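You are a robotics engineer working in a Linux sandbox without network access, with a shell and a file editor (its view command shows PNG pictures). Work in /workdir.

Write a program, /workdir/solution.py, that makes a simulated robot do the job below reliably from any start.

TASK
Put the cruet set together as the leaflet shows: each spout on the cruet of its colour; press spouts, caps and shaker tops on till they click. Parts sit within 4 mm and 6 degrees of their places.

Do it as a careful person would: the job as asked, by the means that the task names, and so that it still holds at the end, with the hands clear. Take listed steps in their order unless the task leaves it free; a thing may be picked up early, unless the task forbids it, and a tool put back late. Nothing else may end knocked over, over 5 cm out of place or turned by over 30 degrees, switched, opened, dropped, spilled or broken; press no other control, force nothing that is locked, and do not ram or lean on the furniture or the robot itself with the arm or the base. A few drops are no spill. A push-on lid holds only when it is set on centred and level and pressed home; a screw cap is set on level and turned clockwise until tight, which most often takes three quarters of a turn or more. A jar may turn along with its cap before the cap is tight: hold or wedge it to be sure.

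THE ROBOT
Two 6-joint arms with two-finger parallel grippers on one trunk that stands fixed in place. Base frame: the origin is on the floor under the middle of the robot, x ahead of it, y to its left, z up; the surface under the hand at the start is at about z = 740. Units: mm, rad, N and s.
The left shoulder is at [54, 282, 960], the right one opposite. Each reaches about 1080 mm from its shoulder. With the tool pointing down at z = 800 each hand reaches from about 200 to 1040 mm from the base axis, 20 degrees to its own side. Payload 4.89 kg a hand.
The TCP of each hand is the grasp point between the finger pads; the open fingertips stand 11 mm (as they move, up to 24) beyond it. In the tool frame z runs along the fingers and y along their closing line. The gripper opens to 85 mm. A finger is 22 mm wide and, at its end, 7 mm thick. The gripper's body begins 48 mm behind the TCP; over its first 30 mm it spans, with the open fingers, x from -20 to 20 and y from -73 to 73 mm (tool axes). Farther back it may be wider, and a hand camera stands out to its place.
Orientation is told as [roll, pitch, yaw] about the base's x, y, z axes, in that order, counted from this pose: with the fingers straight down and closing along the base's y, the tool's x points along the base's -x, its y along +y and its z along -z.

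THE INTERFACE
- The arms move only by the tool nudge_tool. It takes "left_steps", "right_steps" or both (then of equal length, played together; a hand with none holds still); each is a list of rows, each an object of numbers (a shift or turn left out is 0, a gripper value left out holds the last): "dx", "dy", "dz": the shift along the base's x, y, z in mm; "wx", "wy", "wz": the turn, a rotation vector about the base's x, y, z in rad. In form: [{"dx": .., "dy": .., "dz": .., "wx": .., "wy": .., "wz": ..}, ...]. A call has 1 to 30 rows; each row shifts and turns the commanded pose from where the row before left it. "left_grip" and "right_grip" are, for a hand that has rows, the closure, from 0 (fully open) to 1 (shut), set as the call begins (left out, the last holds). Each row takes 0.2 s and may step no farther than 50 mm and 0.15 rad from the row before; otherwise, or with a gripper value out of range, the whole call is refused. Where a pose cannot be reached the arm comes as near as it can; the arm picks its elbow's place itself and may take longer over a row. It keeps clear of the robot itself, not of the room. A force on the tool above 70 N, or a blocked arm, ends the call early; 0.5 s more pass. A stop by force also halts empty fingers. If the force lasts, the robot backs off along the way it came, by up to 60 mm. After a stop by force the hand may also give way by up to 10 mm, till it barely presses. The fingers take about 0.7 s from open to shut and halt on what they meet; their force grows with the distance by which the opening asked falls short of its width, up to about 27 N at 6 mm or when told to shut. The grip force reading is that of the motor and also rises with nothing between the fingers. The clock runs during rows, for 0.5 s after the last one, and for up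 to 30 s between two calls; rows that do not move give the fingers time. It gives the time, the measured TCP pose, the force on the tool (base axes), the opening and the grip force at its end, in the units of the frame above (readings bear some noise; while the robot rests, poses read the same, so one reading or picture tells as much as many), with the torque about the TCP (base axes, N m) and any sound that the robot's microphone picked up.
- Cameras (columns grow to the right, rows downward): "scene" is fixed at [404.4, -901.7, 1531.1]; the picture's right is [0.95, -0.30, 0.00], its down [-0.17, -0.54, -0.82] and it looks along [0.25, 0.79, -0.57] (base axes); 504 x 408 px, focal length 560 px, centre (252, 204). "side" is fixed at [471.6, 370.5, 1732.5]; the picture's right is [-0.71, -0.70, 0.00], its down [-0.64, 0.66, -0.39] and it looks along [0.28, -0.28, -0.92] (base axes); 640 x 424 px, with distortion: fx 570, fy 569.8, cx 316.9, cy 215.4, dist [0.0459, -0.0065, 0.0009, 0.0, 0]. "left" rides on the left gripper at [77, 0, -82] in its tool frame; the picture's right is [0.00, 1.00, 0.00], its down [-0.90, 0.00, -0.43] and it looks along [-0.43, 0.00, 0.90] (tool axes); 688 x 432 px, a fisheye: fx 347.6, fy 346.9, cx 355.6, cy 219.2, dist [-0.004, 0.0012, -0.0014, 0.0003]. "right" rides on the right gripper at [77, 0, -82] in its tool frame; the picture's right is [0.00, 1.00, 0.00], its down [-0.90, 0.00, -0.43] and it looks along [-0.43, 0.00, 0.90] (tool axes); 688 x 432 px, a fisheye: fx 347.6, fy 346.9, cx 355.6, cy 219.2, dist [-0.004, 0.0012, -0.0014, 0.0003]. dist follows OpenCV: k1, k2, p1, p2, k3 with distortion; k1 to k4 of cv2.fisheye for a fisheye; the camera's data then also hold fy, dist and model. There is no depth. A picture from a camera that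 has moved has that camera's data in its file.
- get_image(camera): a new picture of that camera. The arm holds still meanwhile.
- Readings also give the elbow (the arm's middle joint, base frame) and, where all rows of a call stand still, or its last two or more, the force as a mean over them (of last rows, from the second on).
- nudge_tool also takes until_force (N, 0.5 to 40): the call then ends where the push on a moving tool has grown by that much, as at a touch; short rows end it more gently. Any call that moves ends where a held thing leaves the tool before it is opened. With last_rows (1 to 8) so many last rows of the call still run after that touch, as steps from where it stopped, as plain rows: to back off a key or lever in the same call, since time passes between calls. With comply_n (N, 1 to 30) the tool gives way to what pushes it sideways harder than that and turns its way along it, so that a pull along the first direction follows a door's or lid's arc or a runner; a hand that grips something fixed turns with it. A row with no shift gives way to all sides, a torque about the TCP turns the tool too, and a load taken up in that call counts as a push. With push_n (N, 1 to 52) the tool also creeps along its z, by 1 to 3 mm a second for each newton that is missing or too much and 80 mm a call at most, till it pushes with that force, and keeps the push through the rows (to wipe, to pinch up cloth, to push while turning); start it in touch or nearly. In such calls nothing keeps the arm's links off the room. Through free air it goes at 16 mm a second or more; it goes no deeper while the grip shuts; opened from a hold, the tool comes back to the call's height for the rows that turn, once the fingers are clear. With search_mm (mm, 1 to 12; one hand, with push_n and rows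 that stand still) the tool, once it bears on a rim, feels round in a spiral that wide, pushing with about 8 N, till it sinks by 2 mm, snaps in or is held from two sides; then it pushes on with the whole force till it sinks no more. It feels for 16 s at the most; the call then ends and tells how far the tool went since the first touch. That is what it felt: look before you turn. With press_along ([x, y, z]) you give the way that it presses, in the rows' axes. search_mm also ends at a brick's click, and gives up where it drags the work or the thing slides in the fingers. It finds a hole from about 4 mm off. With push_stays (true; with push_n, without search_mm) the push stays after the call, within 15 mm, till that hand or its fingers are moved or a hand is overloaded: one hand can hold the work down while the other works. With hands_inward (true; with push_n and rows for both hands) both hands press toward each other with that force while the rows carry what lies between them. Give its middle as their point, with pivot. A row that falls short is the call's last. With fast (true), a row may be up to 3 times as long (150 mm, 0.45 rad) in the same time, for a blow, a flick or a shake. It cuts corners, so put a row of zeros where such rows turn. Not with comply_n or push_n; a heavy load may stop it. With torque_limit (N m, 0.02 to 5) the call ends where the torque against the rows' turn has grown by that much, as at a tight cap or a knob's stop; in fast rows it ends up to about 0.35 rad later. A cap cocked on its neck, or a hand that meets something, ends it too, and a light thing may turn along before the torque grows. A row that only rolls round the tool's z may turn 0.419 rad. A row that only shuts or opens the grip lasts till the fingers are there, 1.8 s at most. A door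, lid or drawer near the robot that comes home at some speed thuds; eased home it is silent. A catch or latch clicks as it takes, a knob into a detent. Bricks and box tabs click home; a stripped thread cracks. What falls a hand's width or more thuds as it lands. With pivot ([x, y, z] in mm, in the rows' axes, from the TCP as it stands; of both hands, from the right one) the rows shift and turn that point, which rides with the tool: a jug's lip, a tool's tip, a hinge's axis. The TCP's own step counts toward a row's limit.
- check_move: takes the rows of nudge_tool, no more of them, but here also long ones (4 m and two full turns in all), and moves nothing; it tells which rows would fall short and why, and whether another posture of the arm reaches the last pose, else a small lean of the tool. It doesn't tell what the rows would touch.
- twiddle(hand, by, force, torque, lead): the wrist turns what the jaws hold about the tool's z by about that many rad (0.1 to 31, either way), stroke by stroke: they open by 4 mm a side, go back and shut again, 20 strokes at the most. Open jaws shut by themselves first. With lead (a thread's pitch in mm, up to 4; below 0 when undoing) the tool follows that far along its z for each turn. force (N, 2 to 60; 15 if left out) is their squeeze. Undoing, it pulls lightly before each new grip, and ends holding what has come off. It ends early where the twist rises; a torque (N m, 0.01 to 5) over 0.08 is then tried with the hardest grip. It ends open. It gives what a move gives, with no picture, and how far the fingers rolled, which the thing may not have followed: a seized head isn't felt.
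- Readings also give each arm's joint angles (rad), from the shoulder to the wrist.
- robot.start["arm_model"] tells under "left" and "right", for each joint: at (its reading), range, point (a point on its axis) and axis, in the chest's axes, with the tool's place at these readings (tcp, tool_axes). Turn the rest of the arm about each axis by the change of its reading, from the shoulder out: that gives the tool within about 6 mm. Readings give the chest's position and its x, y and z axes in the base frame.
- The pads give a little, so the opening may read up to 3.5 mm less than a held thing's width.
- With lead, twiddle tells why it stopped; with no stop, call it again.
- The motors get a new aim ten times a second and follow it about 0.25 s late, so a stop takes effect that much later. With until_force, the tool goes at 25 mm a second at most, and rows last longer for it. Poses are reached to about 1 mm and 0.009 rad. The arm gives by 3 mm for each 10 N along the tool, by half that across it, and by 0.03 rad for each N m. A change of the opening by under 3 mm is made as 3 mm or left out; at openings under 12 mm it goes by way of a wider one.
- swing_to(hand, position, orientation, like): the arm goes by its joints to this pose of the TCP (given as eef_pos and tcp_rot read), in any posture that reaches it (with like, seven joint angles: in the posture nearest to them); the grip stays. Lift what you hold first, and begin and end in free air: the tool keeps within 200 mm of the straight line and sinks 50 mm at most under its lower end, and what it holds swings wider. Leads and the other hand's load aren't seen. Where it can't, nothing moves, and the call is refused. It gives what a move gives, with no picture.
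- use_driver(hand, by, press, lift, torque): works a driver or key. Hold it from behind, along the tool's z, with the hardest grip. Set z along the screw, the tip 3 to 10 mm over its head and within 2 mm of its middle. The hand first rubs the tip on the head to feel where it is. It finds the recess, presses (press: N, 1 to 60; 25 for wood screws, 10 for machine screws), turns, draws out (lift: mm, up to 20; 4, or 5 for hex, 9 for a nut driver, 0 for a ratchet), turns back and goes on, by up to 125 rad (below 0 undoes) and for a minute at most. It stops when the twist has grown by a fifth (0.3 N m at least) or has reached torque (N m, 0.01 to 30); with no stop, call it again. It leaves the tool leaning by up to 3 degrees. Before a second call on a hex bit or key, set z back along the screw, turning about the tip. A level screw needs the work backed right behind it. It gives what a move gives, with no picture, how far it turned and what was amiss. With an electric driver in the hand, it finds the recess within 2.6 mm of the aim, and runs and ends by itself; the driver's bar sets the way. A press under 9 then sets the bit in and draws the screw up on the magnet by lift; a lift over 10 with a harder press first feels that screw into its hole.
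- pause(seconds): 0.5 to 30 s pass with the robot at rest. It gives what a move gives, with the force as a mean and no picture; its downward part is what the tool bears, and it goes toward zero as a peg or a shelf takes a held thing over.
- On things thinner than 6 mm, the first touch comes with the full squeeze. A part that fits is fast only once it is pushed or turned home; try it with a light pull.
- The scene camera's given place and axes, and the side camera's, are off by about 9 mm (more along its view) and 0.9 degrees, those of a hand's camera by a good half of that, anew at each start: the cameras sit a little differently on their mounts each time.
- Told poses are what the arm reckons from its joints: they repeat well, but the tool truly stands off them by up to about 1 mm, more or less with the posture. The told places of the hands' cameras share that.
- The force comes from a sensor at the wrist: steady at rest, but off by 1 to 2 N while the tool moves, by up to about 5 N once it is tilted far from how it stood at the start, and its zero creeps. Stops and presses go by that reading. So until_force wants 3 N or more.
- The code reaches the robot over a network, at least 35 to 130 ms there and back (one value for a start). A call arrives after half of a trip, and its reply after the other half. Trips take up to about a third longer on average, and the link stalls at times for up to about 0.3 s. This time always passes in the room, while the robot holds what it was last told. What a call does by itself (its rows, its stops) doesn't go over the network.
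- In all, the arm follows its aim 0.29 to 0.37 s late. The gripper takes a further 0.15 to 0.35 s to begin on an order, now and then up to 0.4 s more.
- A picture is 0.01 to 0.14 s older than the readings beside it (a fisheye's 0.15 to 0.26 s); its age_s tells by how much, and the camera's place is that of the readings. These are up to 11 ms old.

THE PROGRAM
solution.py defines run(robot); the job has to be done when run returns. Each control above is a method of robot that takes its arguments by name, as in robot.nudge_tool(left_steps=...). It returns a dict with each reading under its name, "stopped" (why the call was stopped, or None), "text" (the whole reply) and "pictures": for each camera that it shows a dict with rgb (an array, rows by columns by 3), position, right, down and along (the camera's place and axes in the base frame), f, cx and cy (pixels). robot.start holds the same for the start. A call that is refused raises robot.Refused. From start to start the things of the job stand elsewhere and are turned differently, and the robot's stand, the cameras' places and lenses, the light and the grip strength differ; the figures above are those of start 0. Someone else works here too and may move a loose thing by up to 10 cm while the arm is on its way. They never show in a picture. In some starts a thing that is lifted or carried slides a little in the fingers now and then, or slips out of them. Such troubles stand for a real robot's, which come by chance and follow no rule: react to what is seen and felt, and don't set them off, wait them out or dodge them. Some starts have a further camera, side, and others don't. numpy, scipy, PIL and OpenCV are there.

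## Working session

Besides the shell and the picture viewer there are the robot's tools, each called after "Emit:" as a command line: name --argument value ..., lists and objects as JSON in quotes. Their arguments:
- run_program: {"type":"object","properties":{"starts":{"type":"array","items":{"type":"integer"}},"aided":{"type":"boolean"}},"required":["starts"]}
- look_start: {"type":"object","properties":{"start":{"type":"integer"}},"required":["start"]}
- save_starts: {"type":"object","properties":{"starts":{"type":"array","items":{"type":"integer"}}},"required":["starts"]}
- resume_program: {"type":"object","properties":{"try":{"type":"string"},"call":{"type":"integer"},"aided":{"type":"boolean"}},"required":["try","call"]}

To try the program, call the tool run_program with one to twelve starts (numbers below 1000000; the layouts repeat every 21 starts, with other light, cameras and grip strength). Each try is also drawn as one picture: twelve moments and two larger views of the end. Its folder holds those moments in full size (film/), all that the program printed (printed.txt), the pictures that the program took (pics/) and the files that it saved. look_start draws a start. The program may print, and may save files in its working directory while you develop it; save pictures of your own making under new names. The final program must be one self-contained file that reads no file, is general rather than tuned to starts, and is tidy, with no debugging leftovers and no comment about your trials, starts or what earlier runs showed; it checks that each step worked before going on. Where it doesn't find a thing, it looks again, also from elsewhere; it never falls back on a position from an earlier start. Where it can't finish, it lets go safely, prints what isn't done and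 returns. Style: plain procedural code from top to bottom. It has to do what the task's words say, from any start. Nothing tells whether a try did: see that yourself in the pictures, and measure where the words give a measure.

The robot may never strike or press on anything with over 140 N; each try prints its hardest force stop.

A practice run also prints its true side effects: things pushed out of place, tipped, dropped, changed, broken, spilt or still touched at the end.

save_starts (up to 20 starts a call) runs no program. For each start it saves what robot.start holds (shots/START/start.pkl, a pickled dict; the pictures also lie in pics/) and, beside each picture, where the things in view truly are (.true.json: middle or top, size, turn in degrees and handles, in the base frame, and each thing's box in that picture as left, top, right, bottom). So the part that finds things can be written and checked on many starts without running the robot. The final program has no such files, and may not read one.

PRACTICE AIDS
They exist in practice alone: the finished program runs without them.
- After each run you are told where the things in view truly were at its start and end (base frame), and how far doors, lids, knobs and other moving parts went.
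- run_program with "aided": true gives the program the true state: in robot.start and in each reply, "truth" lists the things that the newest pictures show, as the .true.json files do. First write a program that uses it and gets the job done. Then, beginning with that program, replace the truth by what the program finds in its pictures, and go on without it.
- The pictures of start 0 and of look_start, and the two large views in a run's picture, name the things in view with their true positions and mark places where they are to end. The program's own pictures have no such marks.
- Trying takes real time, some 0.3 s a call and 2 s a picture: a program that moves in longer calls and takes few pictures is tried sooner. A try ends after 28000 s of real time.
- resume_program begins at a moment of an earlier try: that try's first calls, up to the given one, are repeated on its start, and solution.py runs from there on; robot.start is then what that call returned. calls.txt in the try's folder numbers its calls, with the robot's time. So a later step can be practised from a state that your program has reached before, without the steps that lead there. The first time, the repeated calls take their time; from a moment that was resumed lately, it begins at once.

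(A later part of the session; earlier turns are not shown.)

Emit:
run_program --starts '[37,47,42,43,45,46,48,50]' --aided true

```text
start 37: the program ran to its end; ended at 590 s after 376 calls; force stops 0; side effects: none; picture: runs/018_start37/film.png
truly, at the start (base frame, mm): marble cruet stand middle [756.0, 72.0, 763.0], turned 132.0 degrees; short divider middle [966.0, 332.0, 761.0], turned -124.0 degrees; short divider middle [1012.0, 301.0, 761.0], turned -124.0 degrees; long divider middle [1058.0, 271.0, 761.0], turned -124.0 degrees; brown soy cruet middle [686.0, -85.0, 788.0], turned -135.0 degrees; blue vinegar cruet middle [629.0, -142.0, 788.0], turned -135.0 degrees; yellow patis cruet middle [573.0, -198.0, 788.0], turned -135.0 degrees; red ketchup cruet middle [629.0, -28.0, 788.0], turned -135.0 degrees; square salt shaker middle [573.0, -85.0, 788.0], turned -135.0 degrees; square pepper shaker middle [515.0, -132.0, 788.0], turned 40.0 degrees; brown cruet spout middle [460.0, -28.0, 760.0], turned 151.0 degrees; white spout cap middle [918.0, 454.0, 752.0], turned -124.0 degrees; blue cruet spout middle [560.0, 51.0, 760.0], turned -135.0 degrees; white spout cap middle [890.0, 413.0, 752.0], turned -124.0 degrees; yellow cruet spout middle [448.0, -108.0, 760.0], turned -75.0 degrees; white spout cap middle [862.0, 371.0, 752.0], turned -124.0 degrees
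truly, at the end (base frame, mm): marble cruet stand middle [756.0, 72.0, 763.0], turned 132.0 degrees; short divider middle [774.0, 51.0, 769.0], turned -138.0 degrees; short divider middle [737.0, 93.0, 769.0], turned -138.0 degrees; long divider middle [756.0, 71.0, 769.0], turned 132.0 degrees; brown soy cruet middle [773.0, 11.0, 796.0], turned -139.0 degrees; blue vinegar cruet middle [698.0, 95.0, 796.0], turned -138.0 degrees; yellow patis cruet middle [814.0, 48.0, 796.0], turned -138.0 degrees; red ketchup cruet middle [740.0, 132.0, 796.0], turned -139.0 degrees; square salt shaker middle [778.0, 90.0, 796.0], turned -139.0 degrees; square pepper shaker middle [735.0, 53.0, 796.0], turned 42.0 degrees; brown cruet spout middle [773.0, 11.0, 844.0], turned 162.0 degrees; white spout cap middle [740.0, 132.0, 858.0], turned -156.0 degrees; blue cruet spout middle [698.0, 95.0, 844.0], turned -123.0 degrees; white spout cap middle [814.0, 48.0, 858.0], turned -142.0 degrees; yellow cruet spout middle [814.0, 48.0, 844.0], turned -33.0 degrees; white spout cap middle [698.0, 95.0, 858.0], turned -142.0 degrees
The cruet set is put together.

start 47: the program ran to its end; ended at 601 s after 370 calls; force stops 0; side effects: none; picture: runs/018_start47/film.png
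truly, at the start (base frame, mm): marble cruet stand middle [839.0, 172.0, 763.0], turned 164.0 degrees; short divider middle [1020.0, 394.0, 761.0], turned -133.0 degrees; short divider middle [1060.0, 357.0, 761.0], turned -133.0 degrees; long divider middle [1101.0, 320.0, 761.0], turned -133.0 degrees; brown soy cruet middle [739.0, -9.0, 788.0], turned -135.0 degrees; blue vinegar cruet middle [682.0, -65.0, 788.0], turned -135.0 degrees; yellow patis cruet middle [625.0, -121.0, 788.0], turned -135.0 degrees; red ketchup cruet middle [682.0, 48.0, 788.0], turned -135.0 degrees; square salt shaker middle [620.0, -17.0, 788.0], turned 51.0 degrees; square pepper shaker middle [569.0, -65.0, 788.0], turned -135.0 degrees; brown cruet spout middle [465.0, 28.0, 760.0], turned 128.0 degrees; white spout cap middle [992.0, 523.0, 752.0], turned -133.0 degrees; blue cruet spout middle [613.0, 127.0, 760.0], turned -135.0 degrees; white spout cap middle [958.0, 486.0, 752.0], turned -133.0 degrees; yellow cruet spout middle [516.0, -27.0, 760.0], turned 120.0 degrees; white spout cap middle [924.0, 449.0, 752.0], turned -133.0 degrees
truly, at the end (base frame, mm): marble cruet stand middle [839.0, 172.0, 763.0], turned 164.0 degrees; short divider middle [866.0, 164.0, 769.0], turned -106.0 degrees; short divider middle [812.0, 180.0, 769.0], turned -106.0 degrees; long divider middle [839.0, 172.0, 769.0], turned -16.0 degrees; brown soy cruet middle [886.0, 129.0, 796.0], turned -106.0 degrees; blue vinegar cruet middle [778.0, 160.0, 796.0], turned -106.0 degrees; yellow patis cruet middle [901.0, 183.0, 796.0], turned -106.0 degrees; red ketchup cruet middle [792.0, 214.0, 796.0], turned -106.0 degrees; square salt shaker middle [847.0, 199.0, 796.0], turned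 74.0 degrees; square pepper shaker middle [832.0, 145.0, 796.0], turned -105.0 degrees; brown cruet spout middle [886.0, 129.0, 844.0], turned 143.0 degrees; white spout cap middle [901.0, 183.0, 858.0], turned -150.0 degrees; blue cruet spout middle [778.0, 160.0, 844.0], turned -137.0 degrees; white spout cap middle [778.0, 160.0, 858.0], turned -164.0 degrees; yellow cruet spout middle [901.0, 183.0, 844.0], turned 148.0 degrees; white spout cap middle [792.0, 214.0, 858.0], turned -140.0 degrees
The cruet set is put together.

start 42: the program ran to its end; ended at 436 s after 246 calls; force stops 0; side effects: none; picture: runs/018_start42/film.png
truly, at the start (base frame, mm): marble cruet stand middle [794.0, 96.0, 763.0], turned 143.0 degrees; short divider middle [974.0, 265.0, 761.0], turned -129.0 degrees; short divider middle [1017.0, 231.0, 761.0], turned -129.0 degrees; long divider middle [1060.0, 196.0, 761.0], turned -129.0 degrees; brown soy cruet middle [726.0, -127.0, 788.0], turned -136.0 degrees; blue vinegar cruet middle [669.0, -183.0, 788.0], turned -136.0 degrees; yellow patis cruet middle [605.0, -245.0, 788.0], turned 180.0 degrees; red ketchup cruet middle [670.0, -70.0, 788.0], turned -136.0 degrees; square salt shaker middle [613.0, -126.0, 788.0], turned -136.0 degrees; square pepper shaker middle [556.0, -181.0, 788.0], turned -136.0 degrees; brown cruet spout middle [474.0, -72.0, 760.0], turned -27.0 degrees; white spout cap middle [936.0, 391.0, 752.0], turned -129.0 degrees; blue cruet spout middle [602.0, 10.0, 760.0], turned -136.0 degrees; white spout cap middle [905.0, 352.0, 752.0], turned -129.0 degrees; yellow cruet spout middle [491.0, -139.0, 760.0], turned 55.0 degrees; white spout cap middle [874.0,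 313.0, 752.0], turned -129.0 degrees
truly, at the end (base frame, mm): marble cruet stand middle [794.0, 96.0, 763.0], turned 143.0 degrees; short divider middle [817.0, 79.0, 769.0], turned -128.0 degrees; short divider middle [772.0, 113.0, 769.0], turned -127.0 degrees; long divider middle [794.0, 96.0, 769.0], turned -37.0 degrees; brown soy cruet middle [822.0, 40.0, 796.0], turned -128.0 degrees; blue vinegar cruet middle [733.0, 108.0, 796.0], turned -127.0 degrees; yellow patis cruet middle [856.0, 85.0, 796.0], turned -127.0 degrees; red ketchup cruet middle [767.0, 152.0, 796.0], turned -129.0 degrees; square salt shaker middle [813.0, 119.0, 796.0], turned -128.0 degrees; square pepper shaker middle [778.0, 74.0, 796.0], turned -127.0 degrees; brown cruet spout middle [474.0, -72.0, 760.0], turned -27.0 degrees; white spout cap middle [935.0, 392.0, 752.0], turned -128.0 degrees; blue cruet spout middle [602.0, 10.0, 760.0], turned -136.0 degrees; white spout cap middle [904.0, 353.0, 752.0], turned -128.0 degrees; yellow cruet spout middle [491.0, -139.0, 760.0], turned 55.0 degrees; white spout cap middle [873.0, 313.0, 752.0], turned -128.0 degrees
Not done: red bottle, brown spout, blue spout, yellow spout, red spout, brown spout cap, blue spout cap, yellow spout cap, red spout cap.

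start 43: the program ran to its end; ended at 561 s after 343 calls; force stops 0; side effects: none; picture: runs/018_start43/film.png
truly, at the start (base frame, mm): marble cruet stand middle [443.0, 574.0, 763.0], turned -137.0 degrees; short divider middle [475.0, 875.0, 761.0], turned -97.0 degrees; short divider middle [530.0, 868.0, 761.0], turned -97.0 degrees; long divider middle [584.0, 861.0, 761.0], turned -97.0 degrees; brown soy cruet middle [511.0, 378.0, 788.0], turned -85.0 degrees; blue vinegar cruet middle [535.0, 311.0, 788.0], turned 102.0 degrees; yellow patis cruet middle [539.0, 211.0, 788.0], turned 121.0 degrees; red ketchup cruet middle [432.0, 371.0, 788.0], turned -85.0 degrees; square salt shaker middle [439.0, 291.0, 788.0], turned -85.0 degrees; square pepper shaker middle [409.0, 214.0, 788.0], turned 123.0 degrees; brown cruet spout middle [337.0, 252.0, 760.0], turned -85.0 degrees; white spout cap middle [378.0, 964.0, 752.0], turned -97.0 degrees; blue cruet spout middle [326.0, 368.0, 760.0], turned -85.0 degrees; white spout cap middle [371.0, 914.0, 752.0], turned -97.0 degrees; yellow cruet spout middle [342.0, 195.0, 760.0], turned -85.0 degrees; white spout cap middle [365.0, 865.0, 752.0], turned -97.0 degrees
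truly, at the end (base frame, mm): marble cruet stand middle [443.0, 574.0, 763.0], turned -137.0 degrees; short divider middle [423.0, 555.0, 769.0], turned -47.0 degrees; short divider middle [464.0, 593.0, 769.0], turned -47.0 degrees; long divider middle [443.0, 574.0, 769.0], turned -137.0 degrees; brown soy cruet middle [383.0, 557.0, 796.0], turned -48.0 degrees; blue vinegar cruet middle [465.0, 632.0, 796.0], turned 132.0 degrees; yellow patis cruet middle [422.0, 516.0, 796.0], turned 132.0 degrees; red ketchup cruet middle [503.0, 592.0, 796.0], turned -46.0 degrees; square salt shaker middle [462.0, 553.0, 796.0], turned -47.0 degrees; square pepper shaker middle [424.0, 595.0, 796.0], turned -137.0 degrees; brown cruet spout middle [383.0, 557.0, 844.0], turned -29.0 degrees; white spout cap middle [503.0, 592.0, 858.0], turned -122.0 degrees; blue cruet spout middle [465.0, 632.0, 844.0], turned -57.0 degrees; white spout cap middle [422.0, 516.0, 858.0], turned -131.0 degrees; yellow cruet spout middle [422.0, 516.0, 844.0], turned -27.0 degrees; white spout cap middle [465.0, 632.0, 858.0], turned -115.0 degrees
The cruet set is put together.

start 45: the program ran to its end; ended at 538 s after 341 calls; force stops 0; side effects: none; picture: runs/018_start45/film.png
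truly, at the start (base frame, mm): marble cruet stand middle [448.0, 520.0, 763.0], turned -92.0 degrees; short divider middle [461.0, 810.0, 761.0], turned -101.0 degrees; short divider middle [515.0, 799.0, 761.0], turned -101.0 degrees; long divider middle [569.0, 789.0, 761.0], turned -101.0 degrees; brown soy cruet middle [532.0, 332.0, 788.0], turned -88.0 degrees; blue vinegar cruet middle [535.0, 252.0, 788.0], turned -88.0 degrees; yellow patis cruet middle [539.0, 172.0, 788.0], turned -88.0 degrees; red ketchup cruet middle [452.0, 329.0, 788.0], turned -88.0 degrees; square salt shaker middle [467.0, 245.0, 788.0], turned 89.0 degrees; square pepper shaker middle [459.0, 169.0, 788.0], turned -88.0 degrees; brown cruet spout middle [352.0, 215.0, 760.0], turned -88.0 degrees; white spout cap middle [368.0, 903.0, 752.0], turned -101.0 degrees; blue cruet spout middle [347.0, 331.0, 760.0], turned -88.0 degrees; white spout cap middle [359.0, 854.0, 752.0], turned -101.0 degrees; yellow cruet spout middle [397.0, 167.0, 760.0], turned -173.0 degrees; white spout cap middle [350.0, 805.0, 752.0], turned -101.0 degrees
truly, at the end (base frame, mm): marble cruet stand middle [448.0, 520.0, 763.0], turned -92.0 degrees; short divider middle [447.0, 492.0, 769.0], turned 177.0 degrees; short divider middle [449.0, 548.0, 769.0], turned 178.0 degrees; long divider middle [448.0, 519.0, 769.0], turned -92.0 degrees; brown soy cruet middle [417.0, 466.0, 796.0], turned -92.0 degrees; blue vinegar cruet middle [422.0, 577.0, 796.0], turned -2.0 degrees; yellow patis cruet middle [473.0, 463.0, 796.0], turned -92.0 degrees; red ketchup cruet middle [477.0, 574.0, 796.0], turned -92.0 degrees; square salt shaker middle [476.0, 519.0, 796.0], turned 88.0 degrees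; square pepper shaker middle [420.0, 522.0, 796.0], turned -2.0 degrees; brown cruet spout middle [417.0, 466.0, 844.0], turned -45.0 degrees; white spout cap middle [477.0, 574.0, 858.0], turned -133.0 degrees; blue cruet spout middle [422.0, 577.0, 844.0], turned -61.0 degrees; white spout cap middle [473.0, 463.0, 858.0], turned -148.0 degrees; yellow cruet spout middle [473.0, 463.0, 844.0], turned -130.0 degrees; white spout cap middle [422.0, 577.0, 858.0], turned -133.0 degrees
The cruet set is put together.

start 46: the program ran to its end; ended at 563 s after 350 calls; force stops 0; side effects: none; picture: runs/018_start46/film.png
truly, at the start (base frame, mm): marble cruet stand middle [430.0, 514.0, 763.0], turned -46.0 degrees; short divider middle [456.0, 825.0, 761.0], turned -78.0 degrees; short divider middle [510.0, 836.0, 761.0], turned -78.0 degrees; long divider middle [563.0, 847.0, 761.0], turned -78.0 degrees; brown soy cruet middle [540.0, 315.0, 788.0], turned -88.0 degrees; blue vinegar cruet middle [535.0, 221.0, 788.0], turned 165.0 degrees; yellow patis cruet middle [547.0, 156.0, 788.0], turned -88.0 degrees; red ketchup cruet middle [460.0, 312.0, 788.0], turned -88.0 degrees; square salt shaker middle [463.0, 232.0, 788.0], turned -88.0 degrees; square pepper shaker middle [467.0, 152.0, 788.0], turned -88.0 degrees; brown cruet spout middle [381.0, 204.0, 760.0], turned 86.0 degrees; white spout cap middle [335.0, 875.0, 752.0], turned -78.0 degrees; blue cruet spout middle [355.0, 315.0, 760.0], turned -88.0 degrees; white spout cap middle [345.0, 827.0, 752.0], turned -78.0 degrees; yellow cruet spout middle [362.0, 141.0, 760.0], turned -88.0 degrees; white spout cap middle [355.0, 778.0, 752.0], turned -78.0 degrees
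truly, at the end (base frame, mm): marble cruet stand middle [430.0, 514.0, 763.0], turned -46.0 degrees; short divider middle [449.0, 494.0, 769.0], turned -136.0 degrees; short divider middle [410.0, 534.0, 769.0], turned -136.0 degrees; long divider middle [430.0, 514.0, 769.0], turned -46.0 degrees; brown soy cruet middle [448.0, 454.0, 796.0], turned -46.0 degrees; blue vinegar cruet middle [371.0, 535.0, 796.0], turned -137.0 degrees; yellow patis cruet middle [489.0, 492.0, 796.0], turned -46.0 degrees; red ketchup cruet middle [411.0, 574.0, 796.0], turned -46.0 degrees; square salt shaker middle [450.0, 534.0, 796.0], turned -46.0 degrees; square pepper shaker middle [410.0, 495.0, 796.0], turned -46.0 degrees; brown cruet spout middle [448.0, 454.0, 844.0], turned 130.0 degrees; white spout cap middle [411.0, 574.0, 858.0], turned -108.0 degrees; blue cruet spout middle [371.0, 535.0, 844.0], turned -44.0 degrees; white spout cap middle [489.0, 492.0, 858.0], turned -124.0 degrees; yellow cruet spout middle [489.0, 492.0, 844.0], turned -14.0 degrees; white spout cap middle [371.0, 535.0, 858.0], turned -109.0 degrees
The cruet set is put together.

start 48: the program ran to its end; ended at 604 s after 373 calls; force stops 0; side effects: none; picture: runs/018_start48/film.png
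truly, at the start (base frame, mm): marble cruet stand middle [863.0, 18.0, 763.0], turned -137.0 degrees; short divider middle [1028.0, 252.0, 761.0], turned -138.0 degrees; short divider middle [1065.0, 212.0, 761.0], turned -138.0 degrees; long divider middle [1102.0, 171.0, 761.0], turned -138.0 degrees; brown soy cruet middle [757.0, -156.0, 788.0], turned -135.0 degrees; blue vinegar cruet middle [700.0, -212.0, 788.0], turned -135.0 degrees; yellow patis cruet middle [643.0, -269.0, 788.0], turned -135.0 degrees; red ketchup cruet middle [700.0, -99.0, 788.0], turned -135.0 degrees; square salt shaker middle [626.0, -114.0, 788.0], turned 134.0 degrees; square pepper shaker middle [587.0, -212.0, 788.0], turned -135.0 degrees; brown cruet spout middle [486.0, -105.0, 760.0], turned -170.0 degrees; white spout cap middle [1011.0, 383.0, 752.0], turned -138.0 degrees; blue cruet spout middle [631.0, -20.0, 760.0], turned -135.0 degrees; white spout cap middle [974.0, 349.0, 752.0], turned -138.0 degrees; yellow cruet spout middle [571.0, -49.0, 760.0], turned -56.0 degrees; white spout cap middle [937.0, 316.0, 752.0], turned -138.0 degrees
truly, at the end (base frame, mm): marble cruet stand middle [863.0, 18.0, 763.0], turned -137.0 degrees; short divider middle [842.0, -1.0, 769.0], turned 133.0 degrees; short divider middle [883.0, 38.0, 769.0], turned 133.0 degrees; long divider middle [863.0, 18.0, 769.0], turned -137.0 degrees; brown soy cruet middle [804.0, 1.0, 796.0], turned -137.0 degrees; blue vinegar cruet middle [885.0, 77.0, 796.0], turned -135.0 degrees; yellow patis cruet middle [841.0, -40.0, 796.0], turned -137.0 degrees; red ketchup cruet middle [923.0, 36.0, 796.0], turned -137.0 degrees; square salt shaker middle [882.0, -2.0, 796.0], turned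 133.0 degrees; square pepper shaker middle [844.0, 38.0, 796.0], turned -137.0 degrees; brown cruet spout middle [804.0, 1.0, 844.0], turned -127.0 degrees; white spout cap middle [923.0, 36.0, 858.0], turned -155.0 degrees; blue cruet spout middle [885.0, 77.0, 844.0], turned -120.0 degrees; white spout cap middle [841.0, -40.0, 858.0], turned -170.0 degrees; yellow cruet spout middle [841.0, -40.0, 844.0], turned -50.0 degrees; white spout cap middle [885.0, 77.0, 858.0], turned -153.0 degrees
The cruet set is put together.

start 50: the program ran to its end; ended at 570 s after 367 calls; force stops 0; side effects: none; picture: runs/018_start50/film.png
truly, at the start (base frame, mm): marble cruet stand middle [800.0, 58.0, 763.0], turned 121.0 degrees; short divider middle [1013.0, 295.0, 761.0], turned -140.0 degrees; short divider middle [1048.0, 253.0, 761.0], turned -140.0 degrees; long divider middle [1083.0, 210.0, 761.0], turned -140.0 degrees; brown soy cruet middle [705.0, -112.0, 788.0], turned -130.0 degrees; blue vinegar cruet middle [653.0, -173.0, 788.0], turned -130.0 degrees; yellow patis cruet middle [601.0, -234.0, 788.0], turned -130.0 degrees; red ketchup cruet middle [644.0, -60.0, 788.0], turned -130.0 degrees; square salt shaker middle [592.0, -121.0, 788.0], turned -130.0 degrees; square pepper shaker middle [540.0, -182.0, 788.0], turned -130.0 degrees; brown cruet spout middle [494.0, -75.0, 760.0], turned -130.0 degrees; white spout cap middle [1001.0, 426.0, 752.0], turned -140.0 degrees; blue cruet spout middle [569.0, 13.0, 760.0], turned -130.0 degrees; white spout cap middle [963.0, 394.0, 752.0], turned -140.0 degrees; yellow cruet spout middle [456.0, -119.0, 760.0], turned -130.0 degrees; white spout cap middle [925.0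, 362.0, 752.0], turned -140.0 degrees
truly, at the end (base frame, mm): marble cruet stand middle [800.0, 58.0, 763.0], turned 121.0 degrees; short divider middle [814.0, 34.0, 769.0], turned -149.0 degrees; short divider middle [785.0, 82.0, 769.0], turned -149.0 degrees; long divider middle [800.0, 58.0, 769.0], turned -58.0 degrees; brown soy cruet middle [806.0, -5.0, 796.0], turned -149.0 degrees; blue vinegar cruet middle [747.0, 91.0, 796.0], turned -148.0 degrees; yellow patis cruet middle [853.0, 25.0, 796.0], turned -58.0 degrees; red ketchup cruet middle [795.0, 121.0, 796.0], turned -149.0 degrees; square salt shaker middle [824.0, 73.0, 796.0], turned -59.0 degrees; square pepper shaker middle [777.0, 43.0, 796.0], turned -150.0 degrees; brown cruet spout middle [806.0, -5.0, 844.0], turned -146.0 degrees; white spout cap middle [795.0, 121.0, 858.0], turned -169.0 degrees; blue cruet spout middle [747.0, 91.0, 844.0], turned -144.0 degrees; white spout cap middle [853.0, 25.0, 858.0], turned -169.0 degrees; yellow cruet spout middle [853.0, 25.0, 844.0], turned -99.0 degrees; white spout cap middle [747.0, 91.0, 858.0], turned -153.0 degrees
The cruet set is put together.
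```

```bash
cd /workdir && python3 summ.py 018
```

```text
37 | 20 | yellow bottle: touch 34.1,0.7 | The cruet set is put together.
42 | 12 | red bottle: touch  LOST resurvey | Not done: red bottle, brown spout, blue spout, yellow spout, red spout, brown spout cap, blue spout cap, yellow spout cap, red spout cap.
43 | 20 | red spout cap: picks 0.00,0.41 resurvey | The cruet set is put together.
45 | 20 |  | The cruet set is put together.
46 | 20 | short divider 2: touch 35.4,-0.1 | The cruet set is put together.
47 | 20 | blue spout cap: picks 0.01,0.31; red spout cap: resurvey | The cruet set is put together.
48 | 20 | white bottle: NOTE narrower hold 27.7 | The cruet set is put together.
50 | 20 |  | The cruet set is put together.
```

```bash
cd /workdir && wc -l src/*.py && cat src/a_head.py && cat build.py && cat hooks.py
```

```text
  138 src/a_head.py
  297 src/b_vision.py
  156 src/c_motion.py
  179 src/d_world.py
  483 src/e_hands.py
 1253 total
"""Puts the cruet set together in the order of its leaflet, with one arm and that arm's hand camera."""
import cv2
import numpy as np
from scipy.optimize import least_squares, linear_sum_assignment
from scipy.spatial.transform import Rotation

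# Heights in the base frame (mm).
TABLE = 740.0
TRAY_FLOOR = TABLE + 4
STAND_FLOOR = TABLE + 12
STAND_RIM = TABLE + 46

# The leaflet: the cell of each bottle in the stand, and for each step the part, what carries it and its foot there.
CELLS = {'brown': (-56, 28), 'black': (0, 28), 'blue': (56, 28), 'yellow': (-56, -28), 'white': (0, -28), 'red': (56, -28)}
SHAKERS, CRUETS = ('black', 'white'), ('brown', 'blue', 'yellow', 'red')
STEPS = ([dict(name=f'short divider {k + 1}', shape='short', on='stand', foot=(x, 0, 12), yaw=np.pi / 2)
          for k, x in enumerate((-28, 28))]
         + [dict(name='long divider', shape='long', on='stand', foot=(0, 0, 12))]
         + [dict(name=f'{c} bottle', shape='bottle', colour=c, on='stand', foot=(*CELLS[c], 12)) for c in SHAKERS]
         + [dict(name=f'{c} shaker top', shape='top', on=f'{c} bottle', foot=(0, 0, 76)) for c in SHAKERS]
         + [dict(name=f'{c} bottle', shape='bottle', colour=c, on='stand', foot=(*CELLS[c], 12)) for c in CRUETS]
         + [dict(name=f'{c} spout', shape='spout', colour=c, on=f'{c} bottle', foot=(0, 0, 76)) for c in CRUETS]
         + [dict(name=f'{c} spout cap', shape='cap', on=f'{c} spout', foot=(0, 0, 22)) for c in CRUETS])
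# Colours as the logarithms of red to green, of blue to green and of brightness to that of the whole picture.
COLOURS = {'black': (0, 0, -0.6), 'white': (0, 0, 0.65), 'brown': (0.33, -0.18, -0.45), 'red': (0.95, -0.06, -0.1),
           'yellow': (0.15, -0.9, 0.35), 'blue': (-0.4, 0.42, 0.1)}
# For each part: the fingertips' height over its foot, its width there, the opening to come with, how deep it goes in.
GRIPS = {'short': (21, 6, 22, 34), 'long': (21, 6, 22, 34), 'bottle': (67, 33.6, 47, 34),
         'top': (1.5, 35.7, 46, 12), 'spout': (1.5, 35.7, 46, 12), 'cap': (1.5, 16, 27, 10)}
DIVIDERS, LIDS = ('short', 'long'), ('top', 'spout', 'cap')

# A shape is a stack of solids (foot, top, half length, half width, corner radius) over the middle of its foot.
SOLIDS = {
    'stand': [(0, 46, 93, 65, 0)],
    'tray': [(0, 12, 130, 150, 18)],
    'short': [(0, 34, 56, 3, 0)],
    'long': [(0, 34, 84, 3, 0)],
    'bottle': [(1.3, 59, 23, 23, 2.5), (59, 76.2, 16.6, 16.6, 16.6), (76.2, 88, 12.8, 12.8, 12.8)],
    'spout': [(0, 14.5, 18, 18, 18), (14.5, 22, 8, 8, 8), (22, 31, 4, 4, 4)],
    'top': [(0, 14.5, 18, 18, 18)],
    'cap': [(0, 14.6, 8.1, 8.1, 8.1)],
}
HOLLOWS = {'stand': (12, 60, 81, 53, 0), 'tray': (4, 30, 126, 146, 14)}
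# Further level lines (height, half length, half width, corner radius) that show on a shape.
LINES = {'stand': [(46, 81, 53, 0)], 'bottle': [(88, 10.4, 10.4, 10.4)], 'spout': [(32, 1.3, 1.3, 1.3)],
         'top': [(16, 16.6, 16.6, 16.6)], 'cap': [(16, 6.8, 6.8, 6.8)]}
# The lines by which a shape is first spotted, and the turn after which it looks the same (0 if it is round).
MARKS = {'stand': [(46, 93, 65, 0), (46, 81, 53, 0)], 'tray': [(12, 130, 150, 18)], 'short': [(34, 56, 3, 0)],
         'long': [(34, 84, 3, 0)], 'bottle': [(88, 13.3, 13.3, 13.3), (88, 10.3, 10.3, 10.3)],
         'spout': [(15, 17.8, 17.8, 17.8)], 'top': [(15, 17.5, 17.5, 17.5)], 'cap': [(15, 7.7, 7.7, 7.7)]}
FACES = {'bottle': [(65, 20, 20, 4), (65, 18.5, 18.5, 8), (76.5, 15.3, 15.3, 15.3), (71, 17, 17, 17), (82, 14, 14, 14)],
         'spout': [(16, r, r, r) for r in (11, 13, 15)], 'top': [(16, r, r, r) for r in (5, 11, 14)],
         'cap': [(16, r, r, r) for r in (2, 5)]}
PERIOD = {'stand': np.pi, 'tray': np.pi, 'short': np.pi, 'long': np.pi, 'bottle': np.pi / 2,
          'spout': 0, 'top': 0, 'cap': 0}

UP = np.array([0.0, 0.0, 1.0])
POINTING_DOWN = np.diag([-1.0, 1.0, -1.0])
CAMERA_PLACE = np.array([77.0, 0.0, -82.0])
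CAMERA_AXES = Rotation.from_euler('xz', [-25.47, 90], degrees=True).as_matrix()

state = {}


def turn(vector):
    return Rotation.from_rotvec(vector).as_matrix()


def spin(yaw):
    return turn([0, 0, yaw])


def heading(yaw):
    return np.array([np.cos(yaw), np.sin(yaw), 0.0])


def yaw_of(axes):
    return np.arctan2(axes[1, 0], axes[0, 0])


def tool_axes(yaw, pitch=0.0, roll=0.0):
    return Rotation.from_euler('xyz', [roll, pitch, yaw]).as_matrix() @ POINTING_DOWN


def at_height(point, z):
    return np.array([point[0], point[1], z], float)


def apart(a, b):
    return np.hypot(a[0] - b[0], a[1] - b[1])


def fingertip(opening):
    """How far the fingertips stand beyond the TCP."""
    return np.interp(opening, [0, 9, 17, 34, 43, 51, 69, 85], [24, 24.6, 24.4, 23.3, 22.4, 20.8, 17, 11])



def hand_boxes(opening):
    """The fingers and their links as boxes in the tool frame: (x from, x to, y from, y to, z from, z to)."""
    gap, tip = opening / 2, fingertip(opening)
    boxes = [(-11.5, 11.5, gap - 0.3, gap + 8, tip - 39, tip + 0.3), (-14, 14, gap + 6, gap + 16, tip - 48, tip - 12),
             (-20, 20, min(gap + 2, 22), gap + 40, -62, tip - 46)]
    return boxes + [(a, b, -d, -c, e, f) for a, b, c, d, e, f in boxes]


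def thing(shape, place, axes, **more):
    return dict(shape=shape, place=np.array(place, float), axes=axes, **more)


def height_of(shape):
    return SOLIDS[shape][-1][1]


def middle_of(item):
    return item['place'] + item['axes'][:, 2] * height_of(item['shape']) / 2


def radius_of(shape):
    """The radius of a ball round the shape's middle that holds all of it."""
    _, _, a, b, corner = SOLIDS[shape][0]
    return np.hypot(np.hypot(a - corner, b - corner) + corner, height_of(shape) / 2)


def solid_distance(solid, points):
    foot, top, a, b, radius = solid
    dx, dy, z = np.abs(points[..., 0]) - a + radius, np.abs(points[..., 1]) - b + radius, points[..., 2]
    across = np.hypot(np.maximum(dx, 0), np.maximum(dy, 0)) + np.minimum(np.maximum(dx, dy), 0) - radius
    return np.maximum(across, np.maximum(foot - z, z - top))


def distance_to(item, points):
    """How far points lie outside a thing."""
    points = (points - item['place']) @ item['axes']
    distance = np.min([solid_distance(solid, points) for solid in SOLIDS[item['shape']]], axis=0)
    if item['shape'] in HOLLOWS:
        distance = np.maximum(distance, -solid_distance(HOLLOWS[item['shape']], points))
    return distance
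import sys,glob,re
def source(dev):
    out=[];skip=False
    for f in sorted(glob.glob('/workdir/src/*.py')):
        for l in open(f):
            t=l.strip(); ind=l[:len(l)-len(l.lstrip())]
            if t=='#if dev': skip=not dev
            elif t=='#endif': skip=False
            elif skip: pass
            elif t.startswith('#log-truth '): out+=[f'{ind}logtruth({t[11:]})\n']*dev
            elif t.startswith('#log '): out+=[f'{ind}log({t[5:]})\n']*dev
            else: out.append(l)
    return ''.join(out)
if __name__=='__main__':
    src=source(len(sys.argv)>1)
    for f in sys.argv[1:]: src+=open('/workdir/'+f).read()
    open('/workdir/solution.py','w').write(src.rstrip('\n')+'\n')
    compile(src,'s','exec')

# ---- DEV HOOKS
import pickle as _pk, time as _tm, copy as _cp
np.set_printoptions(precision=2,suppress=True,linewidth=250)
_LOG=open('log.txt','w'); _N={'v':0,'c':0}
def log(*a): print(re_.sub(r'np.float\d+\(([^)]*)\)',lambda m:'%.2f'%float(m[1]),' '.join(map(str,a))),file=_LOG,flush=True)
import re as re_
def _snap(): return {k:v for k,v in state.items() if k not in('robot','reply')}
_send=send
def send(rows,**o):
    ok=_send(rows,**o); r=state['reply']; h=state['hand']; _N['c']+=(len(rows)+29)//30
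    extra=[l for l in r['text'].split('\n') if not l.startswith(('t:','left_','right_','chest','left joints','right joints','stops so far'))]
    ex=' | '.join(extra).replace("the force on the tool changed by as much as was asked; the commanded pose now lies on the row's line, as far along as the tool got",'TOUCH').replace(' (left hand)','')
    d=np.sum(rows,0); o={k:round(v,2) if isinstance(v,float) else v for k,v in o.items()}
    log(f"  #{_N['c']} t={r['t']} n={len(rows)} d={np.round(d[:3],1)} {o if o else ''} p={r[h+'_eef_pos']} F={r[h+'_wrist_force']} w={r[h+'_gripper_width']} {ex}".replace(', ',','))
    return ok
_look=look
def look():
    v=_look(); _N['v']+=1; _N['c']+=1
    d={k:x for k,x in v.items() if k not in('image','rgb','clear')}; d['mount']=state['mount']; d['truth']=state['reply'].get('truth'); d['state']=_snap(); d['call']=_N['c']
    _pk.dump(d,open(f"v{_N['v']:03d}.pkl",'wb')); cv2.imwrite(f"v{_N['v']:03d}.png",v['rgb'][:,:,::-1])
    v['n']=_N['v']
    log(f"  #{_N['c']} VIEW {_N['v']}")
    return v
def logtruth(step):
    h=state['held']
    if h:
        p,ax=measured_pose(); e=dict(h,place=p+ax@h['place'],axes=ax@h['axes'])
        for t in state['reply'].get('truth',[]):
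            if np.linalg.norm(np.array(t['centre'])-middle_of(e))<11: log('   TRUTH',t['name'],t['centre'],t['yaw'],'tilt',t['tilt'],'off',ax.T@(t['centre']-middle_of(e)))
def show(f): return f"{f['shape']} {f['place']} yaw {np.degrees(yaw_of(f['axes'])):.1f} score {f['score']:.2f} n {f.get('count')}"
```

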